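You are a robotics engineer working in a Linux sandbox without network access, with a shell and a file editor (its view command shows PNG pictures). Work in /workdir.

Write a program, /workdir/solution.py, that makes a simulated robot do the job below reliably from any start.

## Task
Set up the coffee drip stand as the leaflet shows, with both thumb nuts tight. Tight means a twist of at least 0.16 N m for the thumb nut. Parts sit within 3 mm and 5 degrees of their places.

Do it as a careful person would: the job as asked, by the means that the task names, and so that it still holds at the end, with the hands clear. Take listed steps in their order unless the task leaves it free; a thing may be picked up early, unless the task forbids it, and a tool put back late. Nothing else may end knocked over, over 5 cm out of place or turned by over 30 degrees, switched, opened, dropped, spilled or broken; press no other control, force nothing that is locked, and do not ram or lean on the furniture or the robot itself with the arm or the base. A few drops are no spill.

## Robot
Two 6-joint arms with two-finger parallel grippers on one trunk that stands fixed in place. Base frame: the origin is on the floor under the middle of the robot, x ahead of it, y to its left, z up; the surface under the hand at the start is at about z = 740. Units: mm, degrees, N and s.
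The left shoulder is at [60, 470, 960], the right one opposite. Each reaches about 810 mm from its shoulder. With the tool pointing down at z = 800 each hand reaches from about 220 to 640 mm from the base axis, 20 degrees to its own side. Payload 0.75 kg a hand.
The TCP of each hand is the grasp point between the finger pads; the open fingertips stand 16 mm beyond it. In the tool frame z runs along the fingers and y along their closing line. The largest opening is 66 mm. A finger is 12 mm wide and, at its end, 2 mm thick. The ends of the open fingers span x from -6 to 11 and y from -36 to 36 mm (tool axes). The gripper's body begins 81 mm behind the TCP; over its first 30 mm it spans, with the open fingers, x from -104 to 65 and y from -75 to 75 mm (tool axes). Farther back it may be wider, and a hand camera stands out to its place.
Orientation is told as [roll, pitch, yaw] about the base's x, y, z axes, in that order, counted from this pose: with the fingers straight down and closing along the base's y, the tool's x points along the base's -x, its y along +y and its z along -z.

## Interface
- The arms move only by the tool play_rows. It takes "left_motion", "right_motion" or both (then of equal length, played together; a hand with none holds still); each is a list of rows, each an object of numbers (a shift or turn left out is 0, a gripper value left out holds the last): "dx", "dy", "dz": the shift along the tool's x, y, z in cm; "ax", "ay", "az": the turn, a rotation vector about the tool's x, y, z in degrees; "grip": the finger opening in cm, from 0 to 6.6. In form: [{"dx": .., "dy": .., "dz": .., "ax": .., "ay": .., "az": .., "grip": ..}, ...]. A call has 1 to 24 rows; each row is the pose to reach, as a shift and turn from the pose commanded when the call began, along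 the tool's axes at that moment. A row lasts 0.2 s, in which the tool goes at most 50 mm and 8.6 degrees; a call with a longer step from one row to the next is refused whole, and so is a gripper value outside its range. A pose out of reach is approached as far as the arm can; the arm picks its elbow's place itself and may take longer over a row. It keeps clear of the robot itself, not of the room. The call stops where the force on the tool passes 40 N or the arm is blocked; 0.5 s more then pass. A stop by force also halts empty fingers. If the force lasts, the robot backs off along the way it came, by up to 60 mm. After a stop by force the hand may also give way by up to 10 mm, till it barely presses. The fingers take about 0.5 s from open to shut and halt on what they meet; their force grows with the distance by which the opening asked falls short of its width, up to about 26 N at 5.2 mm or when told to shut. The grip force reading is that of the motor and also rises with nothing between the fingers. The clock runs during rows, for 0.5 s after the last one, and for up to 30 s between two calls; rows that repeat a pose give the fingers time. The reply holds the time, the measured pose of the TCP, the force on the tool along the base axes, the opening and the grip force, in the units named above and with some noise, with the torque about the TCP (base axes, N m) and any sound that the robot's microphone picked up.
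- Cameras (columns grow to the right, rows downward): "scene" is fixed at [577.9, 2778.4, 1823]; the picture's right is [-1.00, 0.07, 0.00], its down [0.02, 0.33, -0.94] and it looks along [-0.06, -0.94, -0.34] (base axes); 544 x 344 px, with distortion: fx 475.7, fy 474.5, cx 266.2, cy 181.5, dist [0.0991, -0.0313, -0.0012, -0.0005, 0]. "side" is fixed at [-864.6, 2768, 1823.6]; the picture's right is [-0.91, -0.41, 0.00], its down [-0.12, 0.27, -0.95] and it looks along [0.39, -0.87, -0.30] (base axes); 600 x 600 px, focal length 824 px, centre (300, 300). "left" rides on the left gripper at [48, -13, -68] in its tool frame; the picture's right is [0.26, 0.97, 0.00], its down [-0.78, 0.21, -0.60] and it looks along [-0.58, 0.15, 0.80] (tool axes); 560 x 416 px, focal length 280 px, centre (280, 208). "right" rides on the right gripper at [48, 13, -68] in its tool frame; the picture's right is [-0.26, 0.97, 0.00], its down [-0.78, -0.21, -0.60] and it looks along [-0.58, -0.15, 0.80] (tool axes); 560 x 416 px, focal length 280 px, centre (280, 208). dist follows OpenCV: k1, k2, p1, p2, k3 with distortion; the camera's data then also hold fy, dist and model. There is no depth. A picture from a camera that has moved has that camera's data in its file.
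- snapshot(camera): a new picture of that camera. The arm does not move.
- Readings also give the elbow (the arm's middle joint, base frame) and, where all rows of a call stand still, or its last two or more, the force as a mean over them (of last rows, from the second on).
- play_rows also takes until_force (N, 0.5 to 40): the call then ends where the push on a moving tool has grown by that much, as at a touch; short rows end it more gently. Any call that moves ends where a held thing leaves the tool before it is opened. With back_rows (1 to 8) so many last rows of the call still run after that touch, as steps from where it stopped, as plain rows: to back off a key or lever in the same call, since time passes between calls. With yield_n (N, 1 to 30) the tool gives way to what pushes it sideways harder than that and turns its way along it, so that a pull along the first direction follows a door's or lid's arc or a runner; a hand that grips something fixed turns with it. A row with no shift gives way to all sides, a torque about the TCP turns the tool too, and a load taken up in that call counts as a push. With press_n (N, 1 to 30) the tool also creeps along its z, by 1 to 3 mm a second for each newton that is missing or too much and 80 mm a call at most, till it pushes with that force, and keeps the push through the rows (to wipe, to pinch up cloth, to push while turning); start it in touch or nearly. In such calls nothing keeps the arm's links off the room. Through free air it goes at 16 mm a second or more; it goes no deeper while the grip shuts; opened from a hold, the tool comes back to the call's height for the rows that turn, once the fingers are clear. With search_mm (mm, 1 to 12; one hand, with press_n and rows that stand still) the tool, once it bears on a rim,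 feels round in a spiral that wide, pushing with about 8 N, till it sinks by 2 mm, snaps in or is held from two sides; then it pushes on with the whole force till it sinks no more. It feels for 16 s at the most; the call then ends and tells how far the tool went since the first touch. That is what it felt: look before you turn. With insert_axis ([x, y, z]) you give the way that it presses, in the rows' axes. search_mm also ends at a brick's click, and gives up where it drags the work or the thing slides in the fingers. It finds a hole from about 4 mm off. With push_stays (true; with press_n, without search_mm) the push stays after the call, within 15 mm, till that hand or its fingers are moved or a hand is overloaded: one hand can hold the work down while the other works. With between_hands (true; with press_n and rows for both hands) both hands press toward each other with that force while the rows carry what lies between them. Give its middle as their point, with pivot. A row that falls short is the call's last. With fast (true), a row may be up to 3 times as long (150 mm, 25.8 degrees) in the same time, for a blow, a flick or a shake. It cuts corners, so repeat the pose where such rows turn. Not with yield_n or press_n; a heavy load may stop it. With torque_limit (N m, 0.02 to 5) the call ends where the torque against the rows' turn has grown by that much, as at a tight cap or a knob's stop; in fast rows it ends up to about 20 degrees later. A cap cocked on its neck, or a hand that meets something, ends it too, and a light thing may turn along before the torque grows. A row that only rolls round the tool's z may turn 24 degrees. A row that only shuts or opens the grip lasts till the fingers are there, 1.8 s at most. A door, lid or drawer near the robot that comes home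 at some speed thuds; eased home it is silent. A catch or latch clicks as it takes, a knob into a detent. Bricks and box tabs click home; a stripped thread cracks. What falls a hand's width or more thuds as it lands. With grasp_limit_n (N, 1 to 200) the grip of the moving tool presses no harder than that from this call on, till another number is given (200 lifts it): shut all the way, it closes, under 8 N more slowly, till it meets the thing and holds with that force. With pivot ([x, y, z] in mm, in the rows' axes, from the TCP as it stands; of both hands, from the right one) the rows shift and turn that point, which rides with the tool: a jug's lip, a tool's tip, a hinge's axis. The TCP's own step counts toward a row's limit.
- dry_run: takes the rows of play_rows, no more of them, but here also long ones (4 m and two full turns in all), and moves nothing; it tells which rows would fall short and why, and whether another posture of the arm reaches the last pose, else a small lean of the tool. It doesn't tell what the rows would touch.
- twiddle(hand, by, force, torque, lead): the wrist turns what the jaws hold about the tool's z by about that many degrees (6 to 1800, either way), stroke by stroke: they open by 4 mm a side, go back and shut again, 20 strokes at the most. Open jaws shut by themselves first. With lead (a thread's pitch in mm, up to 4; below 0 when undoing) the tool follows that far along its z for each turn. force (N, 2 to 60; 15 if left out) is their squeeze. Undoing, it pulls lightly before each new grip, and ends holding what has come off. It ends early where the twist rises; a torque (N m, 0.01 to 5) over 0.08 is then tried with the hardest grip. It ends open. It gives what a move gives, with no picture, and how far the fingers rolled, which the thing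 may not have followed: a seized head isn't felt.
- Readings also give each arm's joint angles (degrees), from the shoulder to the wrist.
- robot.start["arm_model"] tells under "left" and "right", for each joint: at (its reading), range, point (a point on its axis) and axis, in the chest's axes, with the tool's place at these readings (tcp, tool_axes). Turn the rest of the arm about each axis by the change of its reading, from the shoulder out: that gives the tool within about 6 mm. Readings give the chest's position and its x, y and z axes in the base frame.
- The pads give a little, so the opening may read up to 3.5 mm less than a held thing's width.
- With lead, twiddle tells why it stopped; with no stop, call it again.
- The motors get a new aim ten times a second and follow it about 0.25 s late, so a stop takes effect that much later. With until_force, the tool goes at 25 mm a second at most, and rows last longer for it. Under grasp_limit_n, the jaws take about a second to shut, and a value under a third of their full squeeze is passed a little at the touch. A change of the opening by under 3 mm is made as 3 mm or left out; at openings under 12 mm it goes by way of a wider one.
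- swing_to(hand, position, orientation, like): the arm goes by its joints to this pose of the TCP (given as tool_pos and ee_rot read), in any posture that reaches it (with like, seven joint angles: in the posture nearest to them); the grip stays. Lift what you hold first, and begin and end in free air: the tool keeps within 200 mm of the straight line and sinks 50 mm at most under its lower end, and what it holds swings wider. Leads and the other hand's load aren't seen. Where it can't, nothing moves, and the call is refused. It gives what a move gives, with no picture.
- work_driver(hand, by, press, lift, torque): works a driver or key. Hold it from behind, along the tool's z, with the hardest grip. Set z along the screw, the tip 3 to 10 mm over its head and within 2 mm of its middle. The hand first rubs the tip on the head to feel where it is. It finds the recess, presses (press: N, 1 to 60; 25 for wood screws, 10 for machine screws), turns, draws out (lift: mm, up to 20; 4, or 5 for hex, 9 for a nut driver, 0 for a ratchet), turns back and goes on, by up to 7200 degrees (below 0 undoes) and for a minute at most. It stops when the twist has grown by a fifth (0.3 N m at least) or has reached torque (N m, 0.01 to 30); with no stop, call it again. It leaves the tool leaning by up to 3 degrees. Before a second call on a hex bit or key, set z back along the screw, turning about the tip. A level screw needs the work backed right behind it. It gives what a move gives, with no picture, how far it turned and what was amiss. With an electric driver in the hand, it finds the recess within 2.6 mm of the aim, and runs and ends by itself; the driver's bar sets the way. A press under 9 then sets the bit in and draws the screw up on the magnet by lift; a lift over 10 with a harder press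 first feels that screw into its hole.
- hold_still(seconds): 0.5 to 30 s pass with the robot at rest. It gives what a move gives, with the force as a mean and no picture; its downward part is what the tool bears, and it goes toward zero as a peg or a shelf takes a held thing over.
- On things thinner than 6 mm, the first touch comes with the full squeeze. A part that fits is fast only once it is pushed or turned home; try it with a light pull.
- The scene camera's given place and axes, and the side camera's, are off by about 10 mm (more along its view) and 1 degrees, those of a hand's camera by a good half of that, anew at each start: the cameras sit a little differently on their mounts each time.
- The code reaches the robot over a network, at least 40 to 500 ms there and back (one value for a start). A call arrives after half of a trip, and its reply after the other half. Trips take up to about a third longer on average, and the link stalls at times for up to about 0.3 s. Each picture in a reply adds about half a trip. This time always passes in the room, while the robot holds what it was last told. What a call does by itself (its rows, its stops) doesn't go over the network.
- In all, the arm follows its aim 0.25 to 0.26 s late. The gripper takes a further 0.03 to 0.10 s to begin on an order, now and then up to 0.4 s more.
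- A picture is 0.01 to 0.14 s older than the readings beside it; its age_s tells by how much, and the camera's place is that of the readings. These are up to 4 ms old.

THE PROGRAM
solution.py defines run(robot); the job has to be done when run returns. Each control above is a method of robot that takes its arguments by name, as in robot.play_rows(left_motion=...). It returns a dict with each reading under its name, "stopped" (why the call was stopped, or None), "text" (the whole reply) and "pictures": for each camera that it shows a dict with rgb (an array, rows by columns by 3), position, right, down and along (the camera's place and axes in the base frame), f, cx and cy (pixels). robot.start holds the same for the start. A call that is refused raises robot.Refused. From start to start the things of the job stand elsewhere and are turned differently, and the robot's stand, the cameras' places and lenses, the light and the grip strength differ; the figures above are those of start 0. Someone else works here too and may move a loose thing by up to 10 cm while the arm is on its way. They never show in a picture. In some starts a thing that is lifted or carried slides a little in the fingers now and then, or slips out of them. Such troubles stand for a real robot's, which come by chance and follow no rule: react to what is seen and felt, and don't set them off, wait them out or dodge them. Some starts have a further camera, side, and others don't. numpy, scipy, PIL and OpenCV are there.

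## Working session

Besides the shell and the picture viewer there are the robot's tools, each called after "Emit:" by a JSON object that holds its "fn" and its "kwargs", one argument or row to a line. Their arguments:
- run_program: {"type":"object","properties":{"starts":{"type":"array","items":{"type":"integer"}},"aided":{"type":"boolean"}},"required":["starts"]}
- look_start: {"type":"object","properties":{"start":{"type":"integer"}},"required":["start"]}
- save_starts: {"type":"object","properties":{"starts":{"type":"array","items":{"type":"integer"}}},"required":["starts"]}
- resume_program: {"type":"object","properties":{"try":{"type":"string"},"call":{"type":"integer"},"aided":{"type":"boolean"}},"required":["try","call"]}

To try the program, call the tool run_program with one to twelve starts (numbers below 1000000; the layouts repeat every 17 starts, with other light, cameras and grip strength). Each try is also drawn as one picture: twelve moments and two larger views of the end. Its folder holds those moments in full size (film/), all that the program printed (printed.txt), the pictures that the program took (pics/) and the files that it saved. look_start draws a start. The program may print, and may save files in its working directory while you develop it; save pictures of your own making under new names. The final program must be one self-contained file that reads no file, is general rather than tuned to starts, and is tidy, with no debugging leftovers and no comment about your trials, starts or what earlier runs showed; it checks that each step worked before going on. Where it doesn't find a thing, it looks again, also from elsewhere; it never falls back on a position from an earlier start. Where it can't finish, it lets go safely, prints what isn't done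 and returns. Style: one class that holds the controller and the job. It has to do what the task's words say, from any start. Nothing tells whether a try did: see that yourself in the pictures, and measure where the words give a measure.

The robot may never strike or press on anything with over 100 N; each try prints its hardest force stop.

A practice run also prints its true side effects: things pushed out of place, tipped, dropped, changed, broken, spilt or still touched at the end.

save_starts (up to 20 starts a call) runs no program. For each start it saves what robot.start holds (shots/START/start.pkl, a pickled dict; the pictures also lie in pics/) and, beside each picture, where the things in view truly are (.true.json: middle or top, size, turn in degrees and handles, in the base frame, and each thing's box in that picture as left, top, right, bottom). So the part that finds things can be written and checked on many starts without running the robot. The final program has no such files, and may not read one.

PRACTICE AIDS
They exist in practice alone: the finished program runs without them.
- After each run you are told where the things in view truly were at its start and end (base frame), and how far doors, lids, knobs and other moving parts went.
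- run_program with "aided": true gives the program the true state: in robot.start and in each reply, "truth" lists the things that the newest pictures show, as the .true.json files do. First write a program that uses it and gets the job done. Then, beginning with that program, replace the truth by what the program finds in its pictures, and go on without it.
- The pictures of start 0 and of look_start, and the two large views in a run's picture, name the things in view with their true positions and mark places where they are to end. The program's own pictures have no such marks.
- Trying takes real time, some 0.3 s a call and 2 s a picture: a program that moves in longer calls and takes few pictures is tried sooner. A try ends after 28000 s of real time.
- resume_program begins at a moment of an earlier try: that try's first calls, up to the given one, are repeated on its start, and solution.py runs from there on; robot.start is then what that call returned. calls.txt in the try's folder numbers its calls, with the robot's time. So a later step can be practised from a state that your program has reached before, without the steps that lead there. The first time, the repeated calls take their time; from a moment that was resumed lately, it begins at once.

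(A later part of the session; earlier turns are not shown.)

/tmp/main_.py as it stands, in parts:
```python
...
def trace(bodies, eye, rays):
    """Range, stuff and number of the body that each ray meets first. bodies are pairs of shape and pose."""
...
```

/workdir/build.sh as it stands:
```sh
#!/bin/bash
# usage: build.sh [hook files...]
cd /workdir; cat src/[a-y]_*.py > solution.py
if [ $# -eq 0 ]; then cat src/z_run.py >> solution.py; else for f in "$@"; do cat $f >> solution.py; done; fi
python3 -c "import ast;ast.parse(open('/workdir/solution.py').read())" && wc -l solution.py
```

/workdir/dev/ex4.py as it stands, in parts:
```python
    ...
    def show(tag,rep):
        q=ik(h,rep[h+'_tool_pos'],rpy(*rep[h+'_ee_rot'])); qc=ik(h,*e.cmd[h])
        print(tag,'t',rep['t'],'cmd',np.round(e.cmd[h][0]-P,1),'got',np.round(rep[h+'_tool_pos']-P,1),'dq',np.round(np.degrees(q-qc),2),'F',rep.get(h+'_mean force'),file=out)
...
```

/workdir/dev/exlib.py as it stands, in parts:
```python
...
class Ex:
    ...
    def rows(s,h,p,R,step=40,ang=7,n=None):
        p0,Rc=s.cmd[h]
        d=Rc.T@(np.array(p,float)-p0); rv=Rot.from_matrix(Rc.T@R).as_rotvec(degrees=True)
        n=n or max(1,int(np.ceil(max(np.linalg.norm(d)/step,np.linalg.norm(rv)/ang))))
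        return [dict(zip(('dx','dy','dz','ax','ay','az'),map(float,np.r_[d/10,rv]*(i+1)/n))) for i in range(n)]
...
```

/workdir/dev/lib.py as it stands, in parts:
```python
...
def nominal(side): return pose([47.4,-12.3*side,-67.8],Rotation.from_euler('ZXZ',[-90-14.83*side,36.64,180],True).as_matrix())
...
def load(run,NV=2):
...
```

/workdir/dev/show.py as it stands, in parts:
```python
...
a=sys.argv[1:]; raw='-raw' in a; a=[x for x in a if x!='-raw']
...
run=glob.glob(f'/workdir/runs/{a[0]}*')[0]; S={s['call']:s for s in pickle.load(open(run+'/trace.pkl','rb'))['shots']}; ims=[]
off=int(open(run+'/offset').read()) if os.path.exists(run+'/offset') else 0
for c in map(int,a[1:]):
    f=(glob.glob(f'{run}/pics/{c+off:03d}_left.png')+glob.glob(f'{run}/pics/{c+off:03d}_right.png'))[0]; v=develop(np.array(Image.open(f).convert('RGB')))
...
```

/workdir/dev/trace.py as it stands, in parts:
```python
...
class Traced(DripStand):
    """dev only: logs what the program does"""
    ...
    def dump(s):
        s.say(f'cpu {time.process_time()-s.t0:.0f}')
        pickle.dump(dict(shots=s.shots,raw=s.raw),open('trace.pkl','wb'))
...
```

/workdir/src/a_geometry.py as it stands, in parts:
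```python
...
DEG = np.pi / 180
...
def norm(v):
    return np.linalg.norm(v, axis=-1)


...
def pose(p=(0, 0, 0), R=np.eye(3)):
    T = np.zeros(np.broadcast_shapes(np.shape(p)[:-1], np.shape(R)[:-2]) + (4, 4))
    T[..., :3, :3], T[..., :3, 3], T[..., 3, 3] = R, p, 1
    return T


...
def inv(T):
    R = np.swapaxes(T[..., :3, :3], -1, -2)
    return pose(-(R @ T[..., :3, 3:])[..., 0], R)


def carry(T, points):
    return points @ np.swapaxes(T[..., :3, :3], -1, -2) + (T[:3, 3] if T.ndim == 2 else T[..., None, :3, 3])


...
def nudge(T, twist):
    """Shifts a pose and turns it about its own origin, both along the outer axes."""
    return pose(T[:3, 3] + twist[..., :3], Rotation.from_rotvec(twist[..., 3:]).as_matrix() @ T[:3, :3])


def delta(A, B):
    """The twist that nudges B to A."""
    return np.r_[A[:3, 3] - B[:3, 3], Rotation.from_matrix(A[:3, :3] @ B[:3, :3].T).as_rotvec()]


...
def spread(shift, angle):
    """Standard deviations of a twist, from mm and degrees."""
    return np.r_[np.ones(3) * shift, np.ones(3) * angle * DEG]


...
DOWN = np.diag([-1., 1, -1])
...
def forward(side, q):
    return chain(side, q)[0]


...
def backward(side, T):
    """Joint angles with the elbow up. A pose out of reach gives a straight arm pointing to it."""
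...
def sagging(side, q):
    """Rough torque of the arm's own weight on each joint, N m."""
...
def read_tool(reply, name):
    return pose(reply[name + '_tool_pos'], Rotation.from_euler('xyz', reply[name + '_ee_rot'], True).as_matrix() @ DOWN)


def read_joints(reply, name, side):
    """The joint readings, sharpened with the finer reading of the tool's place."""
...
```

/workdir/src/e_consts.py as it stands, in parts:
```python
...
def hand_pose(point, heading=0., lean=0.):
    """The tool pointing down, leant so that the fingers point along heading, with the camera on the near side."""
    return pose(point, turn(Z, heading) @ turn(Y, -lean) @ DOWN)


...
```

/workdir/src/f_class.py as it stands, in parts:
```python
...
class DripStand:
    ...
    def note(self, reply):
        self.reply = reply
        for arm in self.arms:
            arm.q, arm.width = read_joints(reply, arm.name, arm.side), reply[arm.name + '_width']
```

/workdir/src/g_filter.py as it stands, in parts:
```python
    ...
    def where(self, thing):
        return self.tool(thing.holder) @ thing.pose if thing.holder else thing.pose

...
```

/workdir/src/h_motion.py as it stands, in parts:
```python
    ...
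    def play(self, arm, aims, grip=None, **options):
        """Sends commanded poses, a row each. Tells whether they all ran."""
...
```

```bash
cd /workdir && python3 dev/show.py 009 44 58 77 86 104 141
```

```text
Traceback (most recent call last):
  File "/workdir/dev/show.py", line 11, in <module>
    f=(glob.glob(f'{run}/pics/{c+off:03d}_left.png')+glob.glob(f'{run}/pics/{c+off:03d}_right.png'))[0]; v=develop(np.array(Image.open(f).convert('RGB')))
      ~~~~~~~~~~~~~~~~~~~~~~~~~~~~~~~~~~~~~~~~~~~~~~~~~~~~~~~~~~~~~~~~~~~~~~~~~~~~~~~~~~~~~~~~~~~~~~^^^
IndexError: list index out of range
```

View /workdir/v/a.png

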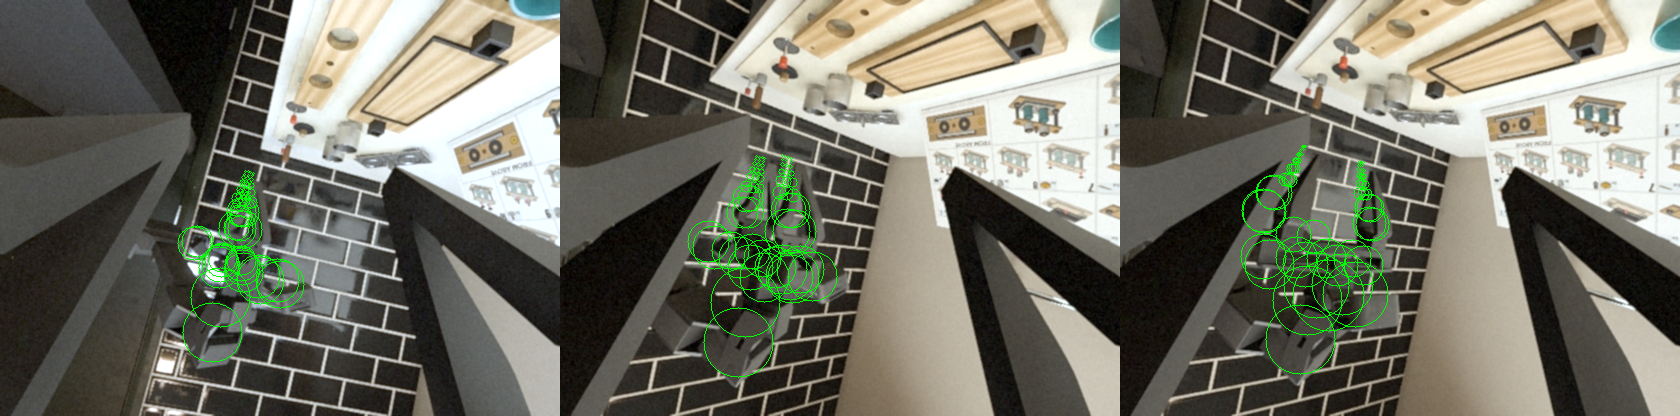

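```bash
cd /workdir && ls runs/009_start37/pics | grep png | tr '\n' ' '; head -8 runs/009_start37/calls.txt | cut -c1-150; du -sh runs/009_start37
```

```text
000_left.png 000_right.png 000_scene.png 000_side.png 005_left.png 008_left.png 011_left.png 013_left.png 016_left.png 018_left.png 021_left.png 025_right.png 027_right.png 030_right.png 032_right.png 035_right.png 037_right.png 039_right.png 044_left.png 046_left.png 051_left.png 053_left.png 056_left.png 062_left.png 069_left.png 072_left.png 076_right.png 078_right.png 083_right.png 086_right.png 089_right.png 095_right.png 102_right.png 105_right.png 109_left.png 111_left.png 116_left.png 119_left.png 121_left.png 126_left.png 133_left.png 136_left.png 139_left.png 141_left.png 147_left.png 150_left.png 152_left.png 157_left.png 164_left.png 167_left.png 1 2.3 s play_rows
2 6.3 s play_rows
3 10.6 s play_rows
4 10.7 s snapshot
5 13.0 s play_rows
6 13.1 s snapshot
7 18.7 s play_rows
8 18.9 s snapshot
21M	runs/009_start37
```

```bash
cd /workdir && python3 - <<'E'
s=open('dev/show.py').read()
s=s.replace("""off=int(open(run+'/offset').read()) if os.path.exists(run+'/offset') else 0
""","""RAW=pickle.load(open(run+'/trace.pkl','rb'))['raw']; C=[k+1 for k,r in enumerate(RAW) if r[0]=='snapshot']
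PIC=dict(zip(C[::-1],sorted(glob.glob(run+'/pics/*.png'),key=lambda f:-int(os.path.basename(f).split('_')[0]))))
""")
s=s.replace("f=(glob.glob(f'{run}/pics/{c+off:03d}_left.png')+glob.glob(f'{run}/pics/{c+off:03d}_right.png'))[0]; ","f=PIC[c]; ")
open('dev/show.py','w').write(s)
E
python3 dev/show.py 009 44 58 77 86 104 141
```

```text
(no output)
```

View /workdir/v/a.png

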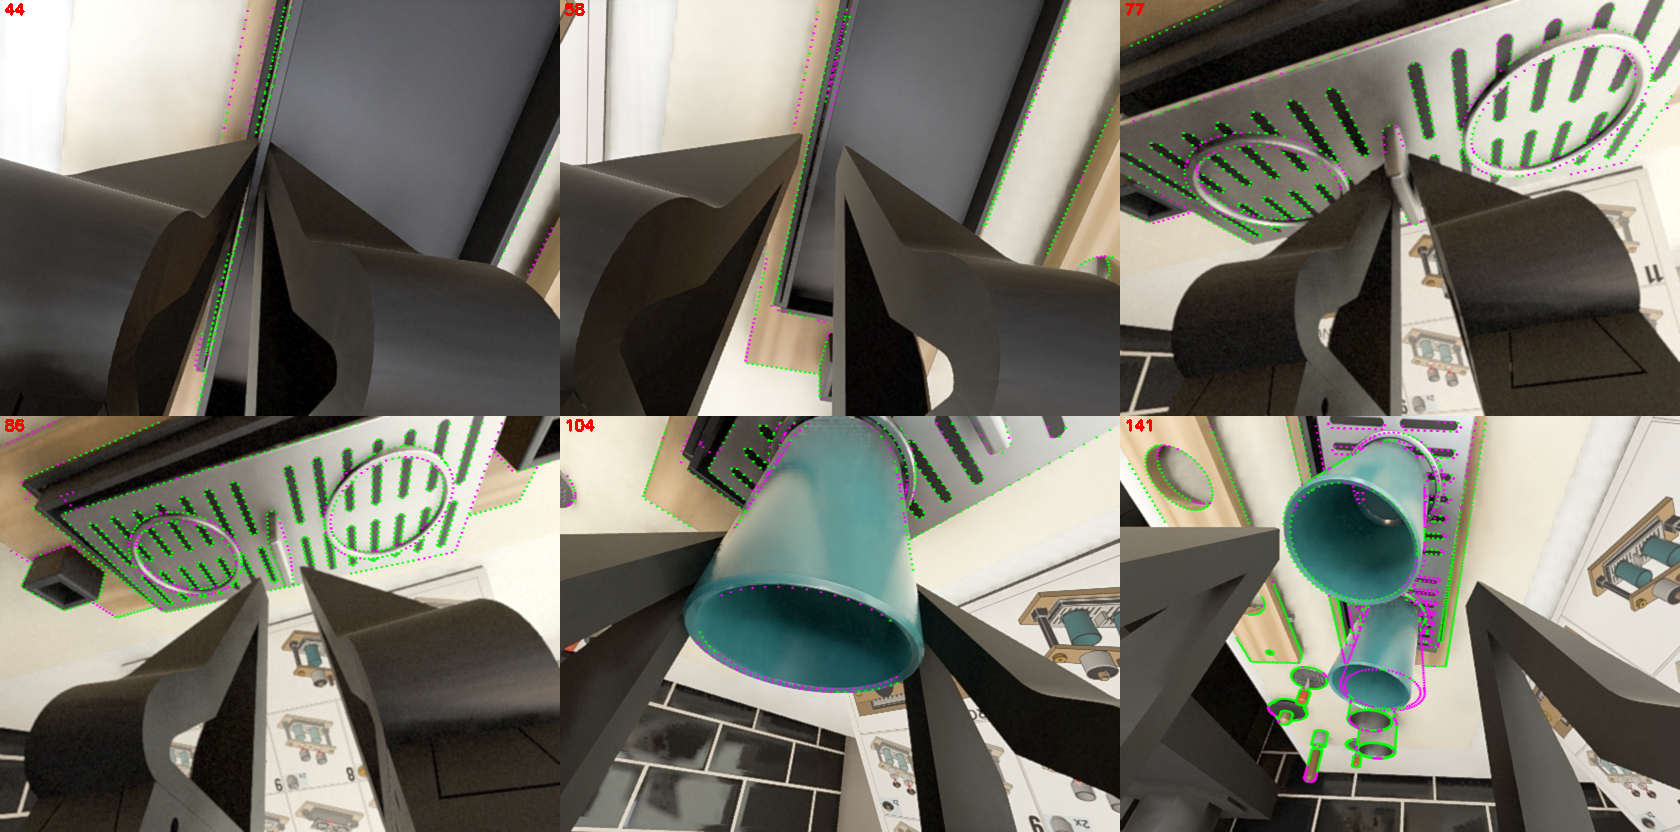

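```bash
cd /workdir
cat > dev/hook4.py <<'E'
def run(robot):
    j=Traced(robot); a=j.arms[1]; rows=[]
    def cmd(q,tag,n=1):
        q0=backward(a.side,a.aim); j.play(a,forward(a.side,np.linspace(q0,q,n+1)[1:])); rows.append((tag,j.t,q.copy(),a.q.copy()))
    def hold(s): j.note(j.robot.hold_still(seconds=s)); rows.append(('hold',j.t,rows[-1][2],a.q.copy()))
    try:
        for T in(hand_pose([480,-120,900],.7,.4),hand_pose([360,-380,950],0,.1)):
            e=Rotation.from_matrix(T[:3,:3]@DOWN).as_euler('xyz',True)
            j.note(j.robot.swing_to(hand='right',position=list(map(float,T[:3,3])),orientation=list(map(float,e)))); a.aim=T
            q=backward(a.side,T); rows.append(('start',j.t,q.copy(),a.q.copy())); hold(3)
            for k in range(14): q=q+.25*DEG; cmd(q,'up')
            hold(1); hold(2); hold(4)
            for k in range(22): q=q-.25*DEG; cmd(q,'down')
            hold(1); hold(2); hold(4)
            for n in(1,3,10):
                for s in(1,-1): q=q+s*4*DEG; cmd(q,f'big{n}',n); hold(.5); hold(2)
    except Exception: print(traceback.format_exc()[-300:])
    finally: pickle.dump(rows,open('rows.pkl','wb'))
E
./build.sh dev/trace.py dev/hook4.py
```

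```text
1332 solution.py
```

Emit:
{"fn": "run_program", "kwargs": {
  "starts": [37],
  "aided": true
}}

```text
start 37: the program ran to its end; ended at 168 s after 124 calls; force stops 0; side effects: none; picture: runs/010_start37/film.png
truly, at the start (base frame, mm): drip pan middle [532.0, 305.0, 757.0], turned -90.0 degrees; drip grid middle [538.0, -275.0, 766.0], turned -90.0 degrees; stand bridge middle [318.0, 15.0, 762.0], turned -90.0 degrees; coffee brush middle [320.0, -360.0, 787.0], turned -90.0 degrees; coffee beaker middle [422.0, 230.0, 785.0], turned -90.0 degrees; filter cup middle [430.0, -195.0, 777.0], turned -90.0 degrees; press disc middle [340.0, -190.0, 767.0], turned -90.0 degrees; filter lid middle [288.0, -271.0, 761.0], turned -55.0 degrees; stand post middle [380.0, 415.0, 825.0], turned -90.0 degrees; coffee beaker middle [422.0, 320.0, 785.0], turned -90.0 degrees; filter cup middle [430.0, -283.0, 777.0], turned -90.0 degrees; press disc middle [383.0, -404.0, 767.0], turned -161.0 degrees; filter lid middle [299.0, 422.0, 761.0], turned -107.0 degrees; stand post middle [445.0, 415.0, 825.0], turned -90.0 degrees; thumb nut middle [282.0, 283.0, 755.0], turned 145.0 degrees; thumb nut middle [305.0, 226.0, 755.0], turned 39.0 degrees
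truly, at the end (base frame, mm): drip pan middle [532.0, 305.0, 757.0], turned -90.0 degrees; drip grid middle [538.0, -275.0, 766.0], turned -90.0 degrees; stand bridge middle [318.0, 15.0, 762.0], turned -90.0 degrees; coffee brush middle [320.0, -360.0, 787.0], turned -90.0 degrees; coffee beaker middle [422.0, 230.0, 785.0], turned -90.0 degrees; filter cup middle [430.0, -195.0, 777.0], turned -90.0 degrees; press disc middle [340.0, -190.0, 767.0], turned -90.0 degrees; filter lid middle [288.0, -271.0, 761.0], turned -55.0 degrees; stand post middle [380.0, 415.0, 825.0], turned -90.0 degrees; coffee beaker middle [422.0, 320.0, 785.0], turned -90.0 degrees; filter cup middle [430.0, -283.0, 777.0], turned -90.0 degrees; press disc middle [383.0, -404.0, 767.0], turned -161.0 degrees; filter lid middle [299.0, 422.0, 761.0], turned -107.0 degrees; stand post middle [445.0, 415.0, 825.0], turned -90.0 degrees; thumb nut middle [282.0, 283.0, 755.0], turned 145.0 degrees; thumb nut middle [305.0, 226.0, 755.0], turned 39.0 degrees
```

```bash
cd /workdir && python3 - <<'E'
import pickle,numpy as np
np.set_printoptions(precision=2,suppress=True,linewidth=200,sign=' ',floatmode='fixed')
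R=pickle.load(open('runs/010_start37/rows.pkl','rb'))
n=len(R)//2
for k,(tag,t,c,q) in enumerate(R[:n]):
    print(f'{tag:6s}{t:6.1f}',np.degrees(c-q))
print('second')
for k,(tag,t,c,q) in enumerate(R[n:]):
    if tag not in('up','down') or k%6==3: print(f'{tag:6s}{t:6.1f}',np.degrees(c-q)) if k<46 else None
E
```

```text
start    1.8 [-0.05 -2.58  0.09 -0.16 -0.21 -0.00]
hold     5.3 [ 0.02 -2.44 -0.14 -0.12 -0.09  0.12]
up       6.2 [ 0.13 -2.19  0.10  0.10 -0.09  0.26]
up       7.0 [ 0.24 -1.91  0.26 -0.01 -0.11  0.53]
up       7.8 [ 0.21 -1.63  0.11  0.16  0.13  0.09]
up       8.6 [-0.04 -1.36  0.23  0.45 -0.01 -0.16]
up       9.4 [ 0.21 -1.10  0.19 -0.27  0.04  0.28]
up      10.2 [ 0.21 -0.87  0.19 -0.22  0.06  0.43]
up      11.0 [ 0.07 -0.60 -0.02  0.10  0.00  0.21]
up      11.8 [ 0.08 -0.37 -0.12  0.07  0.22  0.24]
up      12.6 [ 0.08 -0.31  0.13  0.35  0.07  0.20]
up      13.4 [ 0.05 -0.07 -0.23  0.21  0.24 -0.00]
up      14.2 [-0.05 -0.09 -0.10  0.53  0.23 -0.06]
up      15.0 [ 0.16 -0.01 -0.25 -0.07  0.39  0.11]
up      15.8 [ 0.15 -0.10 -0.27 -0.06  0.27  0.24]
up      16.6 [ 0.20 -0.25 -0.11  0.11  0.18  0.51]
hold    18.2 [ 0.12 -0.30 -0.24  0.11  0.22  0.42]
hold    20.8 [ 0.12 -0.35 -0.30  0.10  0.23  0.42]
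hold    25.4 [ 0.07 -0.41 -0.42  0.09  0.27  0.40]
down    26.2 [-0.08 -0.65 -0.59 -0.17 -0.30  0.14]
down    27.0 [-0.21 -0.90 -0.63 -0.02 -0.52 -0.08]
down    27.8 [-0.19 -1.16 -0.78 -0.16 -0.46 -0.22]
down    28.6 [-0.18 -1.43 -0.85  0.06 -0.32 -0.39]
down    29.4 [-0.26 -1.71 -0.76  0.07 -0.47 -0.19]
down    30.2 [-0.17 -1.95 -0.95 -0.13  0.17 -0.08]
down    31.0 [-0.12 -2.19 -0.59  0.06 -0.30 -0.33]
down    31.8 [ 0.02 -2.40 -0.79 -0.20 -0.23  0.36]
down    32.6 [-0.07 -2.39 -0.96 -0.20 -0.12  0.15]
down    33.4 [-0.18 -2.42 -0.96 -0.13 -0.13 -0.09]
down    34.2 [-0.13 -2.40 -0.81 -0.19 -0.17 -0.17]
down    35.0 [-0.15 -2.39 -1.03 -0.19  0.19 -0.28]
down    35.8 [-0.09 -2.56 -0.88 -0.19 -0.16  0.16]
down    36.6 [-0.01 -2.54 -1.06 -0.33  0.07  0.08]
down    37.4 [-0.17 -2.58 -0.97  0.16 -0.14 -0.20]
down    38.2 [-0.12 -2.59 -0.98 -0.10 -0.21 -0.16]
down    39.0 [-0.18 -2.52 -1.04 -0.28 -0.40 -0.35]
down    39.9 [-0.05 -2.32 -1.24 -0.43  0.06  0.31]
down    40.7 [-0.21 -2.39 -1.19  0.06 -0.16  0.06]
down    41.5 [-0.13 -2.46 -1.08 -0.17 -0.38  0.09]
down    42.3 [-0.11 -2.26 -1.18 -0.25  0.05  0.09]
down    43.1 [-0.21 -2.46 -1.07  0.00 -0.11 -0.11]
hold    44.7 [-0.18 -2.43 -0.92  0.07 -0.14 -0.16]
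hold    47.3 [-0.16 -2.31 -0.84  0.03 -0.10 -0.10]
hold    51.9 [-0.13 -2.19 -0.68  0.07 -0.09 -0.11]
big1    52.9 [ 0.32 -0.24  0.34  0.25 -0.10  0.29]
hold    54.0 [ 0.25 -0.37  0.30  0.18 -0.32  0.13]
hold    56.6 [ 0.22 -0.45  0.26  0.17 -0.34  0.12]
big1    57.6 [-0.27 -2.57 -1.10  0.05 -0.16 -0.67]
hold    58.7 [-0.25 -2.53 -0.95  0.10 -0.09 -0.63]
hold    61.3 [-0.21 -2.46 -0.77  0.14 -0.11 -0.63]
big3    62.5 [ 0.08 -0.13 -0.08  0.00  0.20  0.31]
hold    63.5 [ 0.07 -0.16 -0.13 -0.10  0.11  0.34]
hold    66.1 [ 0.06 -0.19 -0.23 -0.11  0.07  0.34]
big3    67.5 [-0.04 -2.50 -0.92 -0.24 -0.34  0.12]
hold    68.5 [-0.04 -2.47 -0.83  0.17 -0.20  0.00]
hold    71.1 [-0.05 -2.37 -0.76  0.19 -0.16 -0.05]
big10   73.9 [ 0.05 -0.14 -0.32  0.21  0.20 -0.07]
hold    75.0 [ 0.04 -0.13 -0.37 -0.01  0.19 -0.10]
hold    77.6 [ 0.05 -0.17 -0.47 -0.08  0.19 -0.02]
big10   80.2 [-0.26 -2.59 -0.87  0.06 -0.51 -0.28]
hold    81.3 [-0.26 -2.56 -0.78  0.10 -0.47 -0.30]
hold    83.9 [-0.22 -2.45 -0.71  0.10 -0.43 -0.29]
second
start   85.5 [-0.30 -1.65  0.21  0.00  0.34  0.20]
hold    89.1 [-0.13 -1.57  0.08 -0.00 -0.06  0.05]
up      90.8 [ 0.02 -0.99  0.16  0.18  0.04  0.25]
up      95.7 [ 0.20  0.08  0.26  0.28  0.02  0.35]
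up     100.7 [ 0.13 -0.03  0.26  0.12 -0.08  0.46]
hold   102.3 [ 0.11 -0.03  0.19  0.09 -0.08  0.46]
hold   104.9 [ 0.09 -0.07  0.15  0.11 -0.13  0.44]
hold   109.5 [ 0.05 -0.09  0.04  0.09 -0.15  0.43]
down   111.9 [-0.03 -0.89 -0.49 -0.32 -0.62  0.19]
down   116.7 [-0.33 -1.63 -0.62 -0.06 -0.66 -0.53]
down   121.6 [-0.20 -1.62 -0.48 -0.05 -0.65 -0.21]
down   126.6 [-0.07 -1.62 -0.46 -0.15 -0.63 -0.10]
hold   129.0 [ 0.03 -1.27 -0.60  0.09 -0.35 -0.24]
hold   131.6 [-0.01 -1.22 -0.54  0.09 -0.36 -0.26]
hold   136.2 [-0.01 -1.10 -0.48  0.07 -0.32 -0.25]
big1   137.3 [ 0.31  0.55 -0.19  0.31  0.03  0.25]
hold   138.4 [ 0.30  0.48 -0.25 -0.00  0.00  0.27]
```

```bash
cd /workdir && cat > dev/hook4.py <<'E'
def run(robot):
    j=Traced(robot); a=j.arms[1]; rows=[]
    def cmd(q,tag,n=1,still=0,**k):
        q0=backward(a.side,a.aim); j.play(a,forward(a.side,np.r_[np.linspace(q0,q,n+1)[1:],np.tile(q,(still,1))]),**k); rows.append((tag,j.t,q.copy(),a.q.copy()))
    def hold(s): j.note(j.robot.hold_still(seconds=s)); rows.append(('hold',j.t,rows[-1][2],a.q.copy()))
    try:
        for T in(hand_pose([480,-120,900],.7,.4),):
            e=Rotation.from_matrix(T[:3,:3]@DOWN).as_euler('xyz',True)
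            j.note(j.robot.swing_to(hand='right',position=list(map(float,T[:3,3])),orientation=list(map(float,e)))); a.aim=T
            q=backward(a.side,T); q=q+3*DEG; cmd(q,'big',5); hold(1)
            for k in range(6): cmd(q,'zero')
            for k in range(4): cmd(q,'zero5',5)
            for k in range(6): q=q+np.array([0,.2,0,0,0,0])*DEG; cmd(q,'j2')
            for k in range(8): q=q+.25*DEG; cmd(q,'still4',1,4)
            for k in range(8): q=q+.25*DEG; cmd(q,'slow5',5)
            for k in range(8): q=q+.25*DEG; cmd(q,'until',1,until_force=30)
            for k in range(8): q=q+.05*DEG; cmd(q,'tiny',1)
            for k in range(5): q=q+.25*DEG; cmd(q,'up',1); hold(.5); hold(.5)
    except Exception: print(traceback.format_exc()[-300:])
    finally: pickle.dump(rows,open('rows.pkl','wb')); j.dump()
E
./build.sh dev/trace.py dev/hook4.py
```

```text
1334 solution.py
```

Emit:
{"fn": "run_program", "kwargs": {
  "starts": [37]
}}

```text
start 37: the program ran to its end; ended at 76 s after 66 calls; force stops 1, the hardest at 42 N; side effects: ds bridge is still touched; picture: runs/011_start37/film.png
truly, at the start (base frame, mm): drip pan middle [532.0, 305.0, 757.0], turned -90.0 degrees; drip grid middle [538.0, -275.0, 766.0], turned -90.0 degrees; stand bridge middle [318.0, 15.0, 762.0], turned -90.0 degrees; coffee brush middle [320.0, -360.0, 787.0], turned -90.0 degrees; coffee beaker middle [422.0, 230.0, 785.0], turned -90.0 degrees; filter cup middle [430.0, -195.0, 777.0], turned -90.0 degrees; press disc middle [340.0, -190.0, 767.0], turned -90.0 degrees; filter lid middle [288.0, -271.0, 761.0], turned -55.0 degrees; stand post middle [380.0, 415.0, 825.0], turned -90.0 degrees; coffee beaker middle [422.0, 320.0, 785.0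], turned -90.0 degrees; filter cup middle [430.0, -283.0, 777.0], turned -90.0 degrees; press disc middle [383.0, -404.0, 767.0], turned -161.0 degrees; filter lid middle [299.0, 422.0, 761.0], turned -107.0 degrees; stand post middle [445.0, 415.0, 825.0], turned -90.0 degrees; thumb nut middle [282.0, 283.0, 755.0], turned 145.0 degrees; thumb nut middle [305.0, 226.0, 755.0], turned 39.0 degrees
truly, at the end (base frame, mm): drip pan middle [532.0, 305.0, 757.0], turned -90.0 degrees; drip grid middle [538.0, -275.0, 766.0], turned -90.0 degrees; stand bridge middle [294.0, 17.0, 776.0], turned -95.0 degrees; coffee brush middle [320.0, -360.0, 787.0], turned -90.0 degrees; coffee beaker middle [422.0, 230.0, 785.0], turned -90.0 degrees; filter cup middle [430.0, -195.0, 777.0], turned -90.0 degrees; press disc middle [340.0, -190.0, 767.0], turned -90.0 degrees; filter lid middle [288.0, -271.0, 761.0], turned -55.0 degrees; stand post middle [380.0, 415.0, 825.0], turned -90.0 degrees; coffee beaker middle [422.0, 320.0, 785.0], turned -90.0 degrees; filter cup middle [430.0, -283.0, 777.0], turned -90.0 degrees; press disc middle [383.0, -404.0, 767.0], turned -161.0 degrees; filter lid middle [299.0, 422.0, 761.0], turned -107.0 degrees; stand post middle [445.0, 415.0, 825.0], turned -90.0 degrees; thumb nut middle [282.0, 283.0, 755.0], turned 145.0 degrees; thumb nut middle [305.0, 226.0, 755.0], turned 39.0 degrees
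```

```bash
cd /workdir && cat > /tmp/r.py <<'E'
exec(open('/workdir/dev/lib.py').read())
np.set_printoptions(precision=2,suppress=True,linewidth=200,sign=' ',floatmode='fixed')
R=pickle.load(open(sorted(glob.glob('runs/*/rows.pkl'))[-1],'rb'))
for k,(tag,t,c,q) in enumerate(R):
    print(f'{tag:6s}',np.degrees(c-q),delta(forward(-1,q),forward(-1,c))[:3].round(1))
E
python3 /tmp/r.py
```

```text
big    [ 0.04 -0.40  0.18  0.27  0.19 -0.07] [ 1.40 -0.20 -2.50]
hold   [ 0.04 -0.41 -0.01  0.21  0.18 -0.05] [ 0.40 -0.80 -3.60]
zero   [ 0.04 -0.41 -0.05  0.21  0.19 -0.05] [ 0.30 -1.00 -3.90]
zero   [ 0.01 -0.41 -0.07  0.20  0.14 -0.06] [-0.10 -1.00 -4.00]
zero   [ 0.01 -0.41 -0.14  0.20  0.18 -0.06] [-0.30 -1.10 -4.30]
zero   [ 0.01 -0.46 -0.14  0.20  0.22 -0.06] [-0.30 -1.10 -4.70]
zero   [ 0.00 -0.48 -0.14  0.21  0.18 -0.07] [-0.50 -1.20 -5.00]
zero   [-0.00 -0.48 -0.18  0.21  0.19 -0.07] [-0.60 -1.30 -5.10]
zero5  [-0.01 -0.52 -0.19  0.20  0.19 -0.07] [-0.80 -1.30 -5.60]
zero5  [-0.02 -0.54 -0.21  0.19  0.15 -0.08] [-1.10 -1.40 -5.90]
zero5  [-0.03 -0.56 -0.27  0.19  0.17 -0.08] [-1.40 -1.60 -6.40]
zero5  [-0.04 -0.58 -0.29  0.18  0.14 -0.09] [-1.60 -1.70 -6.70]
j2     [-0.02 -0.42 -0.33  0.08  0.20 -0.09] [-1.60 -1.50 -5.40]
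j2     [-0.03 -0.23 -0.33 -0.01  0.30 -0.05] [-1.20 -0.80 -3.60]
j2     [-0.03 -0.40 -0.35  0.00  0.04 -0.08] [-2.20 -1.70 -5.40]
j2     [-0.03 -0.20 -0.36  0.00  0.04 -0.08] [-2.00 -1.40 -3.70]
j2     [-0.02 -0.38 -0.33 -0.01 -0.12 -0.07] [-2.40 -2.00 -5.20]
j2     [-0.01 -0.30 -0.38 -0.01  0.01 -0.06] [-2.20 -1.90 -4.70]
still4 [-0.02 -0.28 -0.17  0.38  0.10 -0.05] [-0.40 -1.50 -3.30]
still4 [ 0.10 -0.33  0.06  0.03 -0.02  0.22] [ 0.30 -1.00 -2.60]
still4 [ 0.08 -0.25 -0.09  0.19  0.12  0.36] [ 0.30 -1.40 -2.60]
still4 [ 0.08 -0.17 -0.04  0.48  0.18 -0.09] [ 1.30 -1.50 -1.70]
still4 [ 0.17 -0.27  0.00  0.13 -0.18  0.25] [ 0.30 -2.10 -2.50]
still4 [ 0.03 -0.23  0.06  0.40 -0.05 -0.30] [ 0.60 -1.20 -1.80]
still4 [-0.02 -0.22  0.10  0.57  0.04 -0.13] [ 1.00 -0.90 -1.50]
still4 [ 0.08 -0.36 -0.02 -0.03 -0.13 -0.01] [-0.70 -1.50 -3.20]
slow5  [-0.03 -0.26  0.01  0.21  0.05 -0.03] [-0.10 -0.60 -2.20]
slow5  [ 0.07 -0.51  0.20  0.40 -0.10  0.08] [ 0.80 -1.50 -3.50]
slow5  [-0.02 -0.31 -0.01  0.31  0.28 -0.02] [ 0.50 -0.50 -2.70]
slow5  [ 0.05 -0.20 -0.19  0.15  0.22  0.10] [-0.10 -1.30 -2.50]
slow5  [-0.10 -0.21 -0.27  0.26  0.36 -0.01] [-0.80 -0.80 -2.90]
slow5  [ 0.10 -0.27 -0.22  0.11  0.30  0.22] [ 0.00 -1.70 -3.20]
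slow5  [-0.02 -0.30 -0.23  0.21  0.13 -0.14] [-1.10 -1.80 -3.50]
slow5  [-0.02 -0.26 -0.12  0.20  0.30 -0.09] [-0.10 -0.70 -2.60]
until  [ 0.03 -0.23  0.01  0.28  0.23  0.15] [ 0.80 -0.70 -1.90]
until  [ 0.24 -0.02  0.16  0.10  0.08 -0.06] [ 2.60 -0.50  0.50]
until  [ 0.44  0.20  0.33  0.27  0.24 -0.51] [ 5.70 -0.20  2.80]
until  [ 0.67  0.44  0.56  0.21  0.18 -0.34] [ 8.50  0.40  5.70]
until  [ 0.89  0.75  0.60  0.15  0.53 -0.21] [ 11.40   1.20   8.10]
until  [ 1.09  1.02  0.73  0.31  0.61 -0.47] [ 14.30   1.50  10.70]
until  [ 1.11  1.28  0.88  0.03  0.51 -0.26] [ 14.90   3.20  13.20]
until  [ 1.18  1.56  1.08  0.21  0.49 -0.19] [ 17.10   4.40  16.00]
tiny   [ 1.10  1.58  1.13 -0.06  0.24 -0.23] [ 15.80   5.00  16.50]
tiny   [ 1.15  1.64  1.07 -0.02  0.28 -0.17] [ 16.20   4.70  16.70]
tiny   [ 1.18  1.74  1.02  0.07  0.35 -0.15] [ 16.70   4.50  17.20]
tiny   [ 1.24  1.78  1.03  0.11  0.36 -0.09] [ 17.20   4.40  17.50]
tiny   [ 1.31  1.87  1.01 -0.02  0.29 -0.04] [ 17.40   4.30  18.10]
tiny   [ 1.36  1.92  1.04 -0.05  0.31 -0.02] [ 17.90   4.50  18.50]
tiny   [ 1.39  1.97  1.09 -0.06  0.32 -0.06] [ 18.50   4.70  19.10]
tiny   [ 1.41  2.06  1.07 -0.01  0.36 -0.17] [ 18.90   4.80  19.70]
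up     [ 1.65  2.29  1.31  0.23  0.54 -0.03] [ 22.90   5.50  22.10]
hold   [ 1.65  2.30  1.26  0.11  0.56 -0.04] [ 22.40   5.60  22.00]
hold   [ 1.66  2.31  1.22  0.06  0.54 -0.02] [ 22.20   5.40  21.90]
up     [ 1.86  2.58  1.45  0.24  0.67 -0.39] [ 25.70   6.50  24.50]
hold   [ 1.83  2.60  1.40  0.18  0.65 -0.39] [ 25.20   6.50  24.50]
hold   [ 1.79  2.60  1.37  0.18  0.61 -0.41] [ 24.70   6.40  24.40]
up     [ 1.87  2.90  1.51  0.16  0.52 -0.24] [ 26.20   7.60  27.00]
hold   [ 1.86  2.89  1.48  0.05  0.49 -0.21] [ 25.70   7.60  26.90]
hold   [ 1.85  2.93  1.36 -0.02  0.53 -0.25] [ 25.10   7.50  26.80]
up     [ 1.98  3.22  1.72 -0.02  0.67 -0.39] [ 28.60  10.00  30.00]
hold   [ 1.95  3.23  1.76  0.09  0.60 -0.40] [ 28.60   9.90  30.20]
hold   [ 1.95  3.23  1.76  0.09  0.60 -0.40] [ 28.60   9.90  30.20]
up     [ 1.67  3.58  1.61  0.13  0.35 -0.13] [ 26.40  11.00  32.10]
hold   [ 1.58  3.56  1.56  0.02  0.20 -0.16] [ 25.00  11.00  31.80]
hold   [ 1.57  3.56  1.54 -0.03  0.12 -0.15] [ 24.60  10.90  31.80]
```

```bash
cd /workdir && cat > /tmp/r.py <<'E'
exec(open('/workdir/dev/lib.py').read())
RAW=pickle.load(open('runs/009_start37/trace.pkl','rb'))['raw']
print([r for r in RAW if r[0]=='snapshot'][0][2]); print(RAW[54][2]['text'])
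P=sorted(glob.glob('runs/009_start37/pics/*.json'))[4:]; print(open(P[0]).read()[:500])
k=0; D={'left':[], 'right':[]}
for n,kw,rep in RAW:
    if n=='snapshot':
        d=json.load(open(P[k])); k+=1; T=read_tool(last,kw['camera']); D[kw['camera']].append(carry(inv(T),np.array(d['position'])))
    else: last=rep
for a in D: A=np.array(D[a]); print(a,np.median(A,0),A.std(0),np.abs(A-np.median(A,0)).max(0))
E
python3 /tmp/r.py
```

```text
{'stopped': None, 'text': 'taken', 'taken': '', 'truth': [{'name': 'drip pan', 'centre': [532.0, 305.0, 757.0], 'size': [196.0, 90.0, 18.0], 'yaw': -90.0, 'tilt': 0, 'foot_top_z': [748.0, 766.0]}, {'name': 'drip grid', 'centre': [538.0, -275.0, 766.0], 'size': [188.0, 82.0, 36.0], 'yaw': -90.0, 'tilt': 0, 'foot_top_z': [748.0, 784.0]}, {'name': 'stand bridge', 'centre': [318.0, 15.0, 762.0], 'size': [296.0, 58.0, 12.0], 'yaw': -90.0, 'tilt': 0, 'foot_top_z': [756.0, 768.0]}, {'name': 'coffee brush', 'centre': [320.0, -360.0, 787.0], 'size': [18.0, 18.0, 78.0], 'yaw': -90.0, 'tilt': 0, 'foot_top_z': [748.0, 826.0]}, {'name': 'coffee beaker', 'centre': [422.0, 230.0, 785.0], 'size': [58.0, 58.0, 75.0], 'yaw': -90.0, 'tilt': 0, 'foot_top_z': [748.0, 823.0]}, {'name': 'filter cup', 'centre': [430.0, -195.0, 777.0], 'size': [56.0, 56.0, 58.0], 'yaw': -90.0, 'tilt': 0, 'foot_top_z': [748.0, 806.0]}, {'name': 'press disc', 'centre': [340.0, -190.0, 767.0], 'size': [48.0, 48.0, 38.0], 'yaw': -90.0, 'tilt': 0, 'foot_top_z': [748.0, 786.0]}, {'name': 'filter lid', 'centre': [288.0, -271.0, 761.0], 'size': [58.0, 58.0, 26.0], 'yaw': -55.0, 'tilt': 0, 'foot_top_z': [748.0, 774.0]}, {'name': 'stand post', 'centre': [380.0, 415.0, 825.0], 'size': [16.0, 16.0, 154.0], 'yaw': -90.0, 'tilt': 0, 'foot_top_z': [748.0, 902.0]}, {'name': 'coffee beaker', 'centre':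 [422.0, 320.0, 785.0], 'size': [58.0, 58.0, 75.0], 'yaw': -90.0, 'tilt': 0, 'foot_top_z': [748.0, 823.0]}, {'name': 'filter cup', 'centre': [430.0, -283.0, 777.0], 'size': [56.0, 56.0, 58.0], 'yaw': -90.0, 'tilt': 0, 'foot_top_z': [748.0, 806.0]}, {'name': 'press disc', 'centre': [383.0, -404.0, 767.0], 'size': [48.0, 48.0, 38.0], 'yaw': -161.0, 'tilt': 0, 'foot_top_z': [748.0, 786.0]}, {'name': 'filter lid', 'centre': [299.0, 422.0, 761.0], 'size': [58.0, 58.0, 26.0], 'yaw': -107.0, 'tilt': 0, 'foot_top_z': [748.0, 774.0]}, {'name': 'stand post', 'centre': [445.0, 415.0, 825.0], 'size': [16.0, 16.0, 154.0], 'yaw': -90.0, 'tilt': 0, 'foot_top_z': [748.0, 902.0]}, {'name': 'thumb nut', 'centre': [282.0, 283.0, 755.0], 'size': [28.0, 28.0, 15.0], 'yaw': 145.0, 'tilt': 0, 'foot_top_z': [748.0, 763.0]}, {'name': 'thumb nut', 'centre': [305.0, 226.0, 755.0], 'size': [28.0, 28.0, 15.0], 'yaw': 39.0, 'tilt': 0, 'foot_top_z': [748.0, 763.0]}]}
taken
{"position": [356.2, 27.0, 1044.7], "right": [0.1816, 0.9817, -0.0575], "down": [0.6202, -0.0689, 0.7814], "along": [0.7632, -0.1776, -0.6213], "f": 279.8, "cx": 280.0, "cy": 208.0, "age_s": 0.127}
left [ 47.76 -12.37 -68.11] [0.35 0.37 0.26] [0.83 0.95 1.12]
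right [ 46.58  12.53 -67.86] [0.14 0.25 0.25] [0.21 0.45 0.7 ]
```

```bash
cd /workdir && python3 - <<'E'
import pickle
L=pickle.load(open('runs/008_start17/log.pkl','rb'))
for rep in (L[0][2],[r for n,k,r in L if n=='snapshot'][0]):
    p=rep['pictures']['left']; print({k:v for k,v in p.items() if k!='rgb'})
print([r for n,k,r in L if n=='play_rows'][3]['text'])
E
```

```text
{'position': array([ 249.1,  181.7, 1159. ]), 'right': array([-0.2548,  0.9669,  0.0119]), 'down': array([0.7794, 0.198 , 0.5943]), 'along': array([ 0.5723,  0.1606, -0.8041]), 'f': 279.8, 'cx': 280.0, 'cy': 208.0, 'age_s': 0.048}
{'position': array([ 356.6,   14.6, 1043.2]), 'right': array([ 0.1814,  0.9821, -0.0509]), 'down': array([ 0.6241, -0.075 ,  0.7777]), 'along': array([ 0.76  , -0.1729, -0.6265]), 'f': 279.8, 'cx': 280.0, 'cy': 208.0, 'age_s': 0.024}
t: 13.4
left_tool_pos: [309.4, 80.3, 1002.2]
left_ee_rot: [1.0, 0.5, -5.2]
left_ft_force: [2.3, -3.9, 0.5]
left_ft_torque: [0.23, 0.04, -0.01]
left_width: 65.9
left_finger_force: 0.0
left_joint angles: [57.5, 21.8, 0.0, 71.0, -0.2, 88.3, 52.3]
left_elbow: [150.2, 328.9, 1216.0]
right_tool_pos: [297.0, -401.2, 1060.2]
right_ee_rot: [0.8, 0.1, 0.2]
right_ft_force: [-0.9, -1.0, -2.2]
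right_ft_torque: [-0.02, 0.05, 0.0]
right_width: 65.9
right_finger_force: 0.0
right_joint angles: [15.6, -21.3, 0.0, 111.6, 0.8, 89.6, 15.3]
right_elbow: [8.0, -483.9, 1261.0]
left joints allow a turn about the tool's z of: [220.0, -120.0]
chest position: [-0.1, -0.0, 959.9]
chest axes: [[1.0, 0.0, 0.0], [0.0, 1.0, 0.0], [0.0, 0.0, 1.0]]
```

```bash
cd /workdir && cat > dev/fric.py <<'E'
exec(open('/workdir/dev/lib.py').read())
from scipy.optimize import least_squares
sets=[]
for f in sorted(glob.glob('runs/008*/log.pkl'))+['runs/007_start6/log.pkl']:
    L=pickle.load(open(f,'rb')); st=L[0][2]
    for name,side in(('left',1),('right',-1)):
        p=st['pictures'][name]; C=pose(p['position'],np.array([p['right'],p['down'],p['along']]).T)
        if side==1: print(f[5:16],delta(inv(forward(side,read_joints(st,name,side)))@C,nominal(side))/spread(1,1))
        T=forward(side,read_joints(st,name,side)); D=[]
        for n,kw,rep in L[1:]:
            if n=='swing_to' or (n=='play_rows' and (rep['stopped'] or 'out of reach' in rep['text'])): break
            if n=='play_rows' and name+'_motion' in kw:
                P=[T@nudge(np.eye(4),np.array([r[k] for k in('dx','dy','dz','ax','ay','az')])*spread(10,1)) for r in kw[name+'_motion']]; T=P[-1]
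                if len(P)>5 and norm(delta(P[-2],P[-3]))<1e-6:
                    q=backward(side,np.array(P)); h=np.sign(q[-2]-q[-1])*(np.abs(q[-2]-q[-6])>.6*DEG)
                    D.append((P[-2],h,read_joints(rep,name,side)))
        sets.append((side,np.array([d[0] for d in D]),np.array([d[1] for d in D]),np.array([d[2] for d in D])))
def res(x,each=False):
    c,p0,p1=x[:18].reshape(3,6); out=[]
    for k,(side,P,h,q) in enumerate(sets):
        e=x[18+6*k:24+6*k]; E=pose(e[:3],Rotation.from_rotvec(e[3:]*DEG).as_matrix()); c0=pose([350,200*side,1050]); tau=sagging(side,q)
        r=((q-backward(side,c0@E@inv(c0)@P))/DEG-c*tau+h*(p0+p1*np.abs(tau)))*(h!=0); out.append(np.where(h!=0,r,np.nan) if each else r)
    return out if each else np.r_[np.concatenate(out).ravel(),.01*x[:18],.001*x[18:]]
x=least_squares(res,np.zeros(18+6*len(sets)),loss='soft_l1',f_scale=.2).x
print(x[:18].reshape(3,6).round(3)); R=res(x,True); print('rms',np.nanstd(np.concatenate(R),0)); print('tau',np.abs(np.concatenate([sagging(s[0],s[3]) for s in sets])).mean(0))
for s,r in zip(sets,R): print(len(r),'play extra',np.nanmean(-r*s[2],0),'rms',np.nanstd(r,0))
print(x[18:].reshape(-1,6)[:6])
E
python3 dev/fric.py 2>&1 | grep -v Warn
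```

```text
008_start17 [ 0.52  0.25  0.09 -0.14 -0.   -0.07]
008_start21 [ 0.35  0.21 -0.35  0.06 -0.06 -0.01]
008_start22 [ 0.35 -0.9   0.02 -0.1  -0.08 -0.02]
008_start23 [ 0.54  0.28 -0.3  -0.03 -0.06 -0.1 ]
008_start28 [ 0.6   0.09 -0.09 -0.06 -0.09  0.11]
008_start29 [ 0.48  0.05 -0.21 -0.05 -0.13  0.03]
008_start31 [ 0.62 -0.63 -0.31 -0.13 -0.04  0.02]
008_start33 [ 0.47 -0.35 -0.08  0.02  0.04 -0.02]
007_start6/ [ 0.46  0.34  0.    0.06 -0.04  0.06]
[[ 0.    0.17  0.09  0.59  0.3  -0.  ]
 [ 0.11  0.62  0.98  0.12  0.21  0.12]
 [ 0.    0.07 -0.15  0.16 -0.37  0.  ]]
rms [0.13 0.21 0.29 0.13 0.22 0.17]
tau [0.   6.35 3.83 0.04 0.06 0.  ]
9 play extra [ 0.07 -0.19 -0.14  0.01 -0.05  0.15] rms [0.16 0.22 0.22 0.07 0.22 0.21]
9 play extra [ 0.12  0.14  0.16  0.02 -0.14 -0.1 ] rms [0.18 0.27 0.36 0.19 0.22 0.13]
9 play extra [ 0.06 -0.08 -0.01 -0.03  0.19 -0.01] rms [0.09 0.15 0.15 0.1  0.24 0.14]
9 play extra [-0.06 -0.05  0.06 -0.1  -0.06  0.03] rms [0.13 0.09 0.13 0.09 0.1  0.21]
9 play extra [ 0.03 -0.    0.08  0.09 -0.04  0.14] rms [0.1  0.11 0.15 0.13 0.1  0.18]
9 play extra [-0.04 -0.17 -0.24  0.03 -0.11  0.11] rms [0.09 0.24 0.34 0.06 0.23 0.15]
9 play extra [ 0.07 -0.07 -0.09 -0.09 -0.06  0.03] rms [0.11 0.27 0.32 0.12 0.18 0.12]
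9 play extra [ 0.04  0.18 -0.07 -0.17  0.12 -0.02] rms [0.1  0.25 0.11 0.22 0.19 0.18]
9 play extra [-0.08 -0.03 -0.2   0.04 -0.01  0.09] rms [0.12 0.26 0.38 0.14 0.11 0.12]
9 play extra [-0.04  0.03  0.15 -0.18  0.17 -0.08] rms [0.07 0.22 0.29 0.18 0.2  0.15]
9 play extra [0.02 0.01 0.07 0.   0.15 0.04] rms [0.08 0.18 0.32 0.09 0.23 0.13]
9 play extra [-0.13 -0.07 -0.23  0.11 -0.23 -0.06] rms [0.15 0.16 0.42 0.13 0.35 0.19]
9 play extra [-0.07 -0.09 -0.19  0.03  0.21  0.02] rms [0.16 0.21 0.34 0.12 0.34 0.14]
9 play extra [-0.06  0.07  0.2   0.08 -0.15 -0.02] rms [0.11 0.1  0.24 0.09 0.18 0.14]
9 play extra [-0.04 -0.11  0.21  0.02 -0.02  0.03] rms [0.19 0.23 0.37 0.12 0.2  0.26]
9 play extra [-0.01 -0.1  -0.1   0.04 -0.12 -0.01] rms [0.14 0.3  0.48 0.09 0.24 0.2 ]
10 play extra [ 0.06  0.09  0.06 -0.02 -0.   -0.09] rms [0.08 0.13 0.13 0.07 0.11 0.15]
23 play extra [ 0.08  0.14 -0.05 -0.03  0.   -0.08] rms [0.11 0.21 0.17 0.06 0.2  0.14]
[[ 0.35  0.66  5.83 -0.54 -0.68 -0.09]
 [-1.2  -0.99  7.79  0.94 -0.83 -0.01]
 [-0.    0.05  7.09 -0.89 -0.68 -0.03]
 [-0.17 -0.45  6.61  0.95 -0.58 -0.07]
 [ 0.52  0.39  4.19 -0.28 -0.64  0.  ]
 [ 0.1  -0.89  6.52  0.91 -0.56 -0.02]]
```

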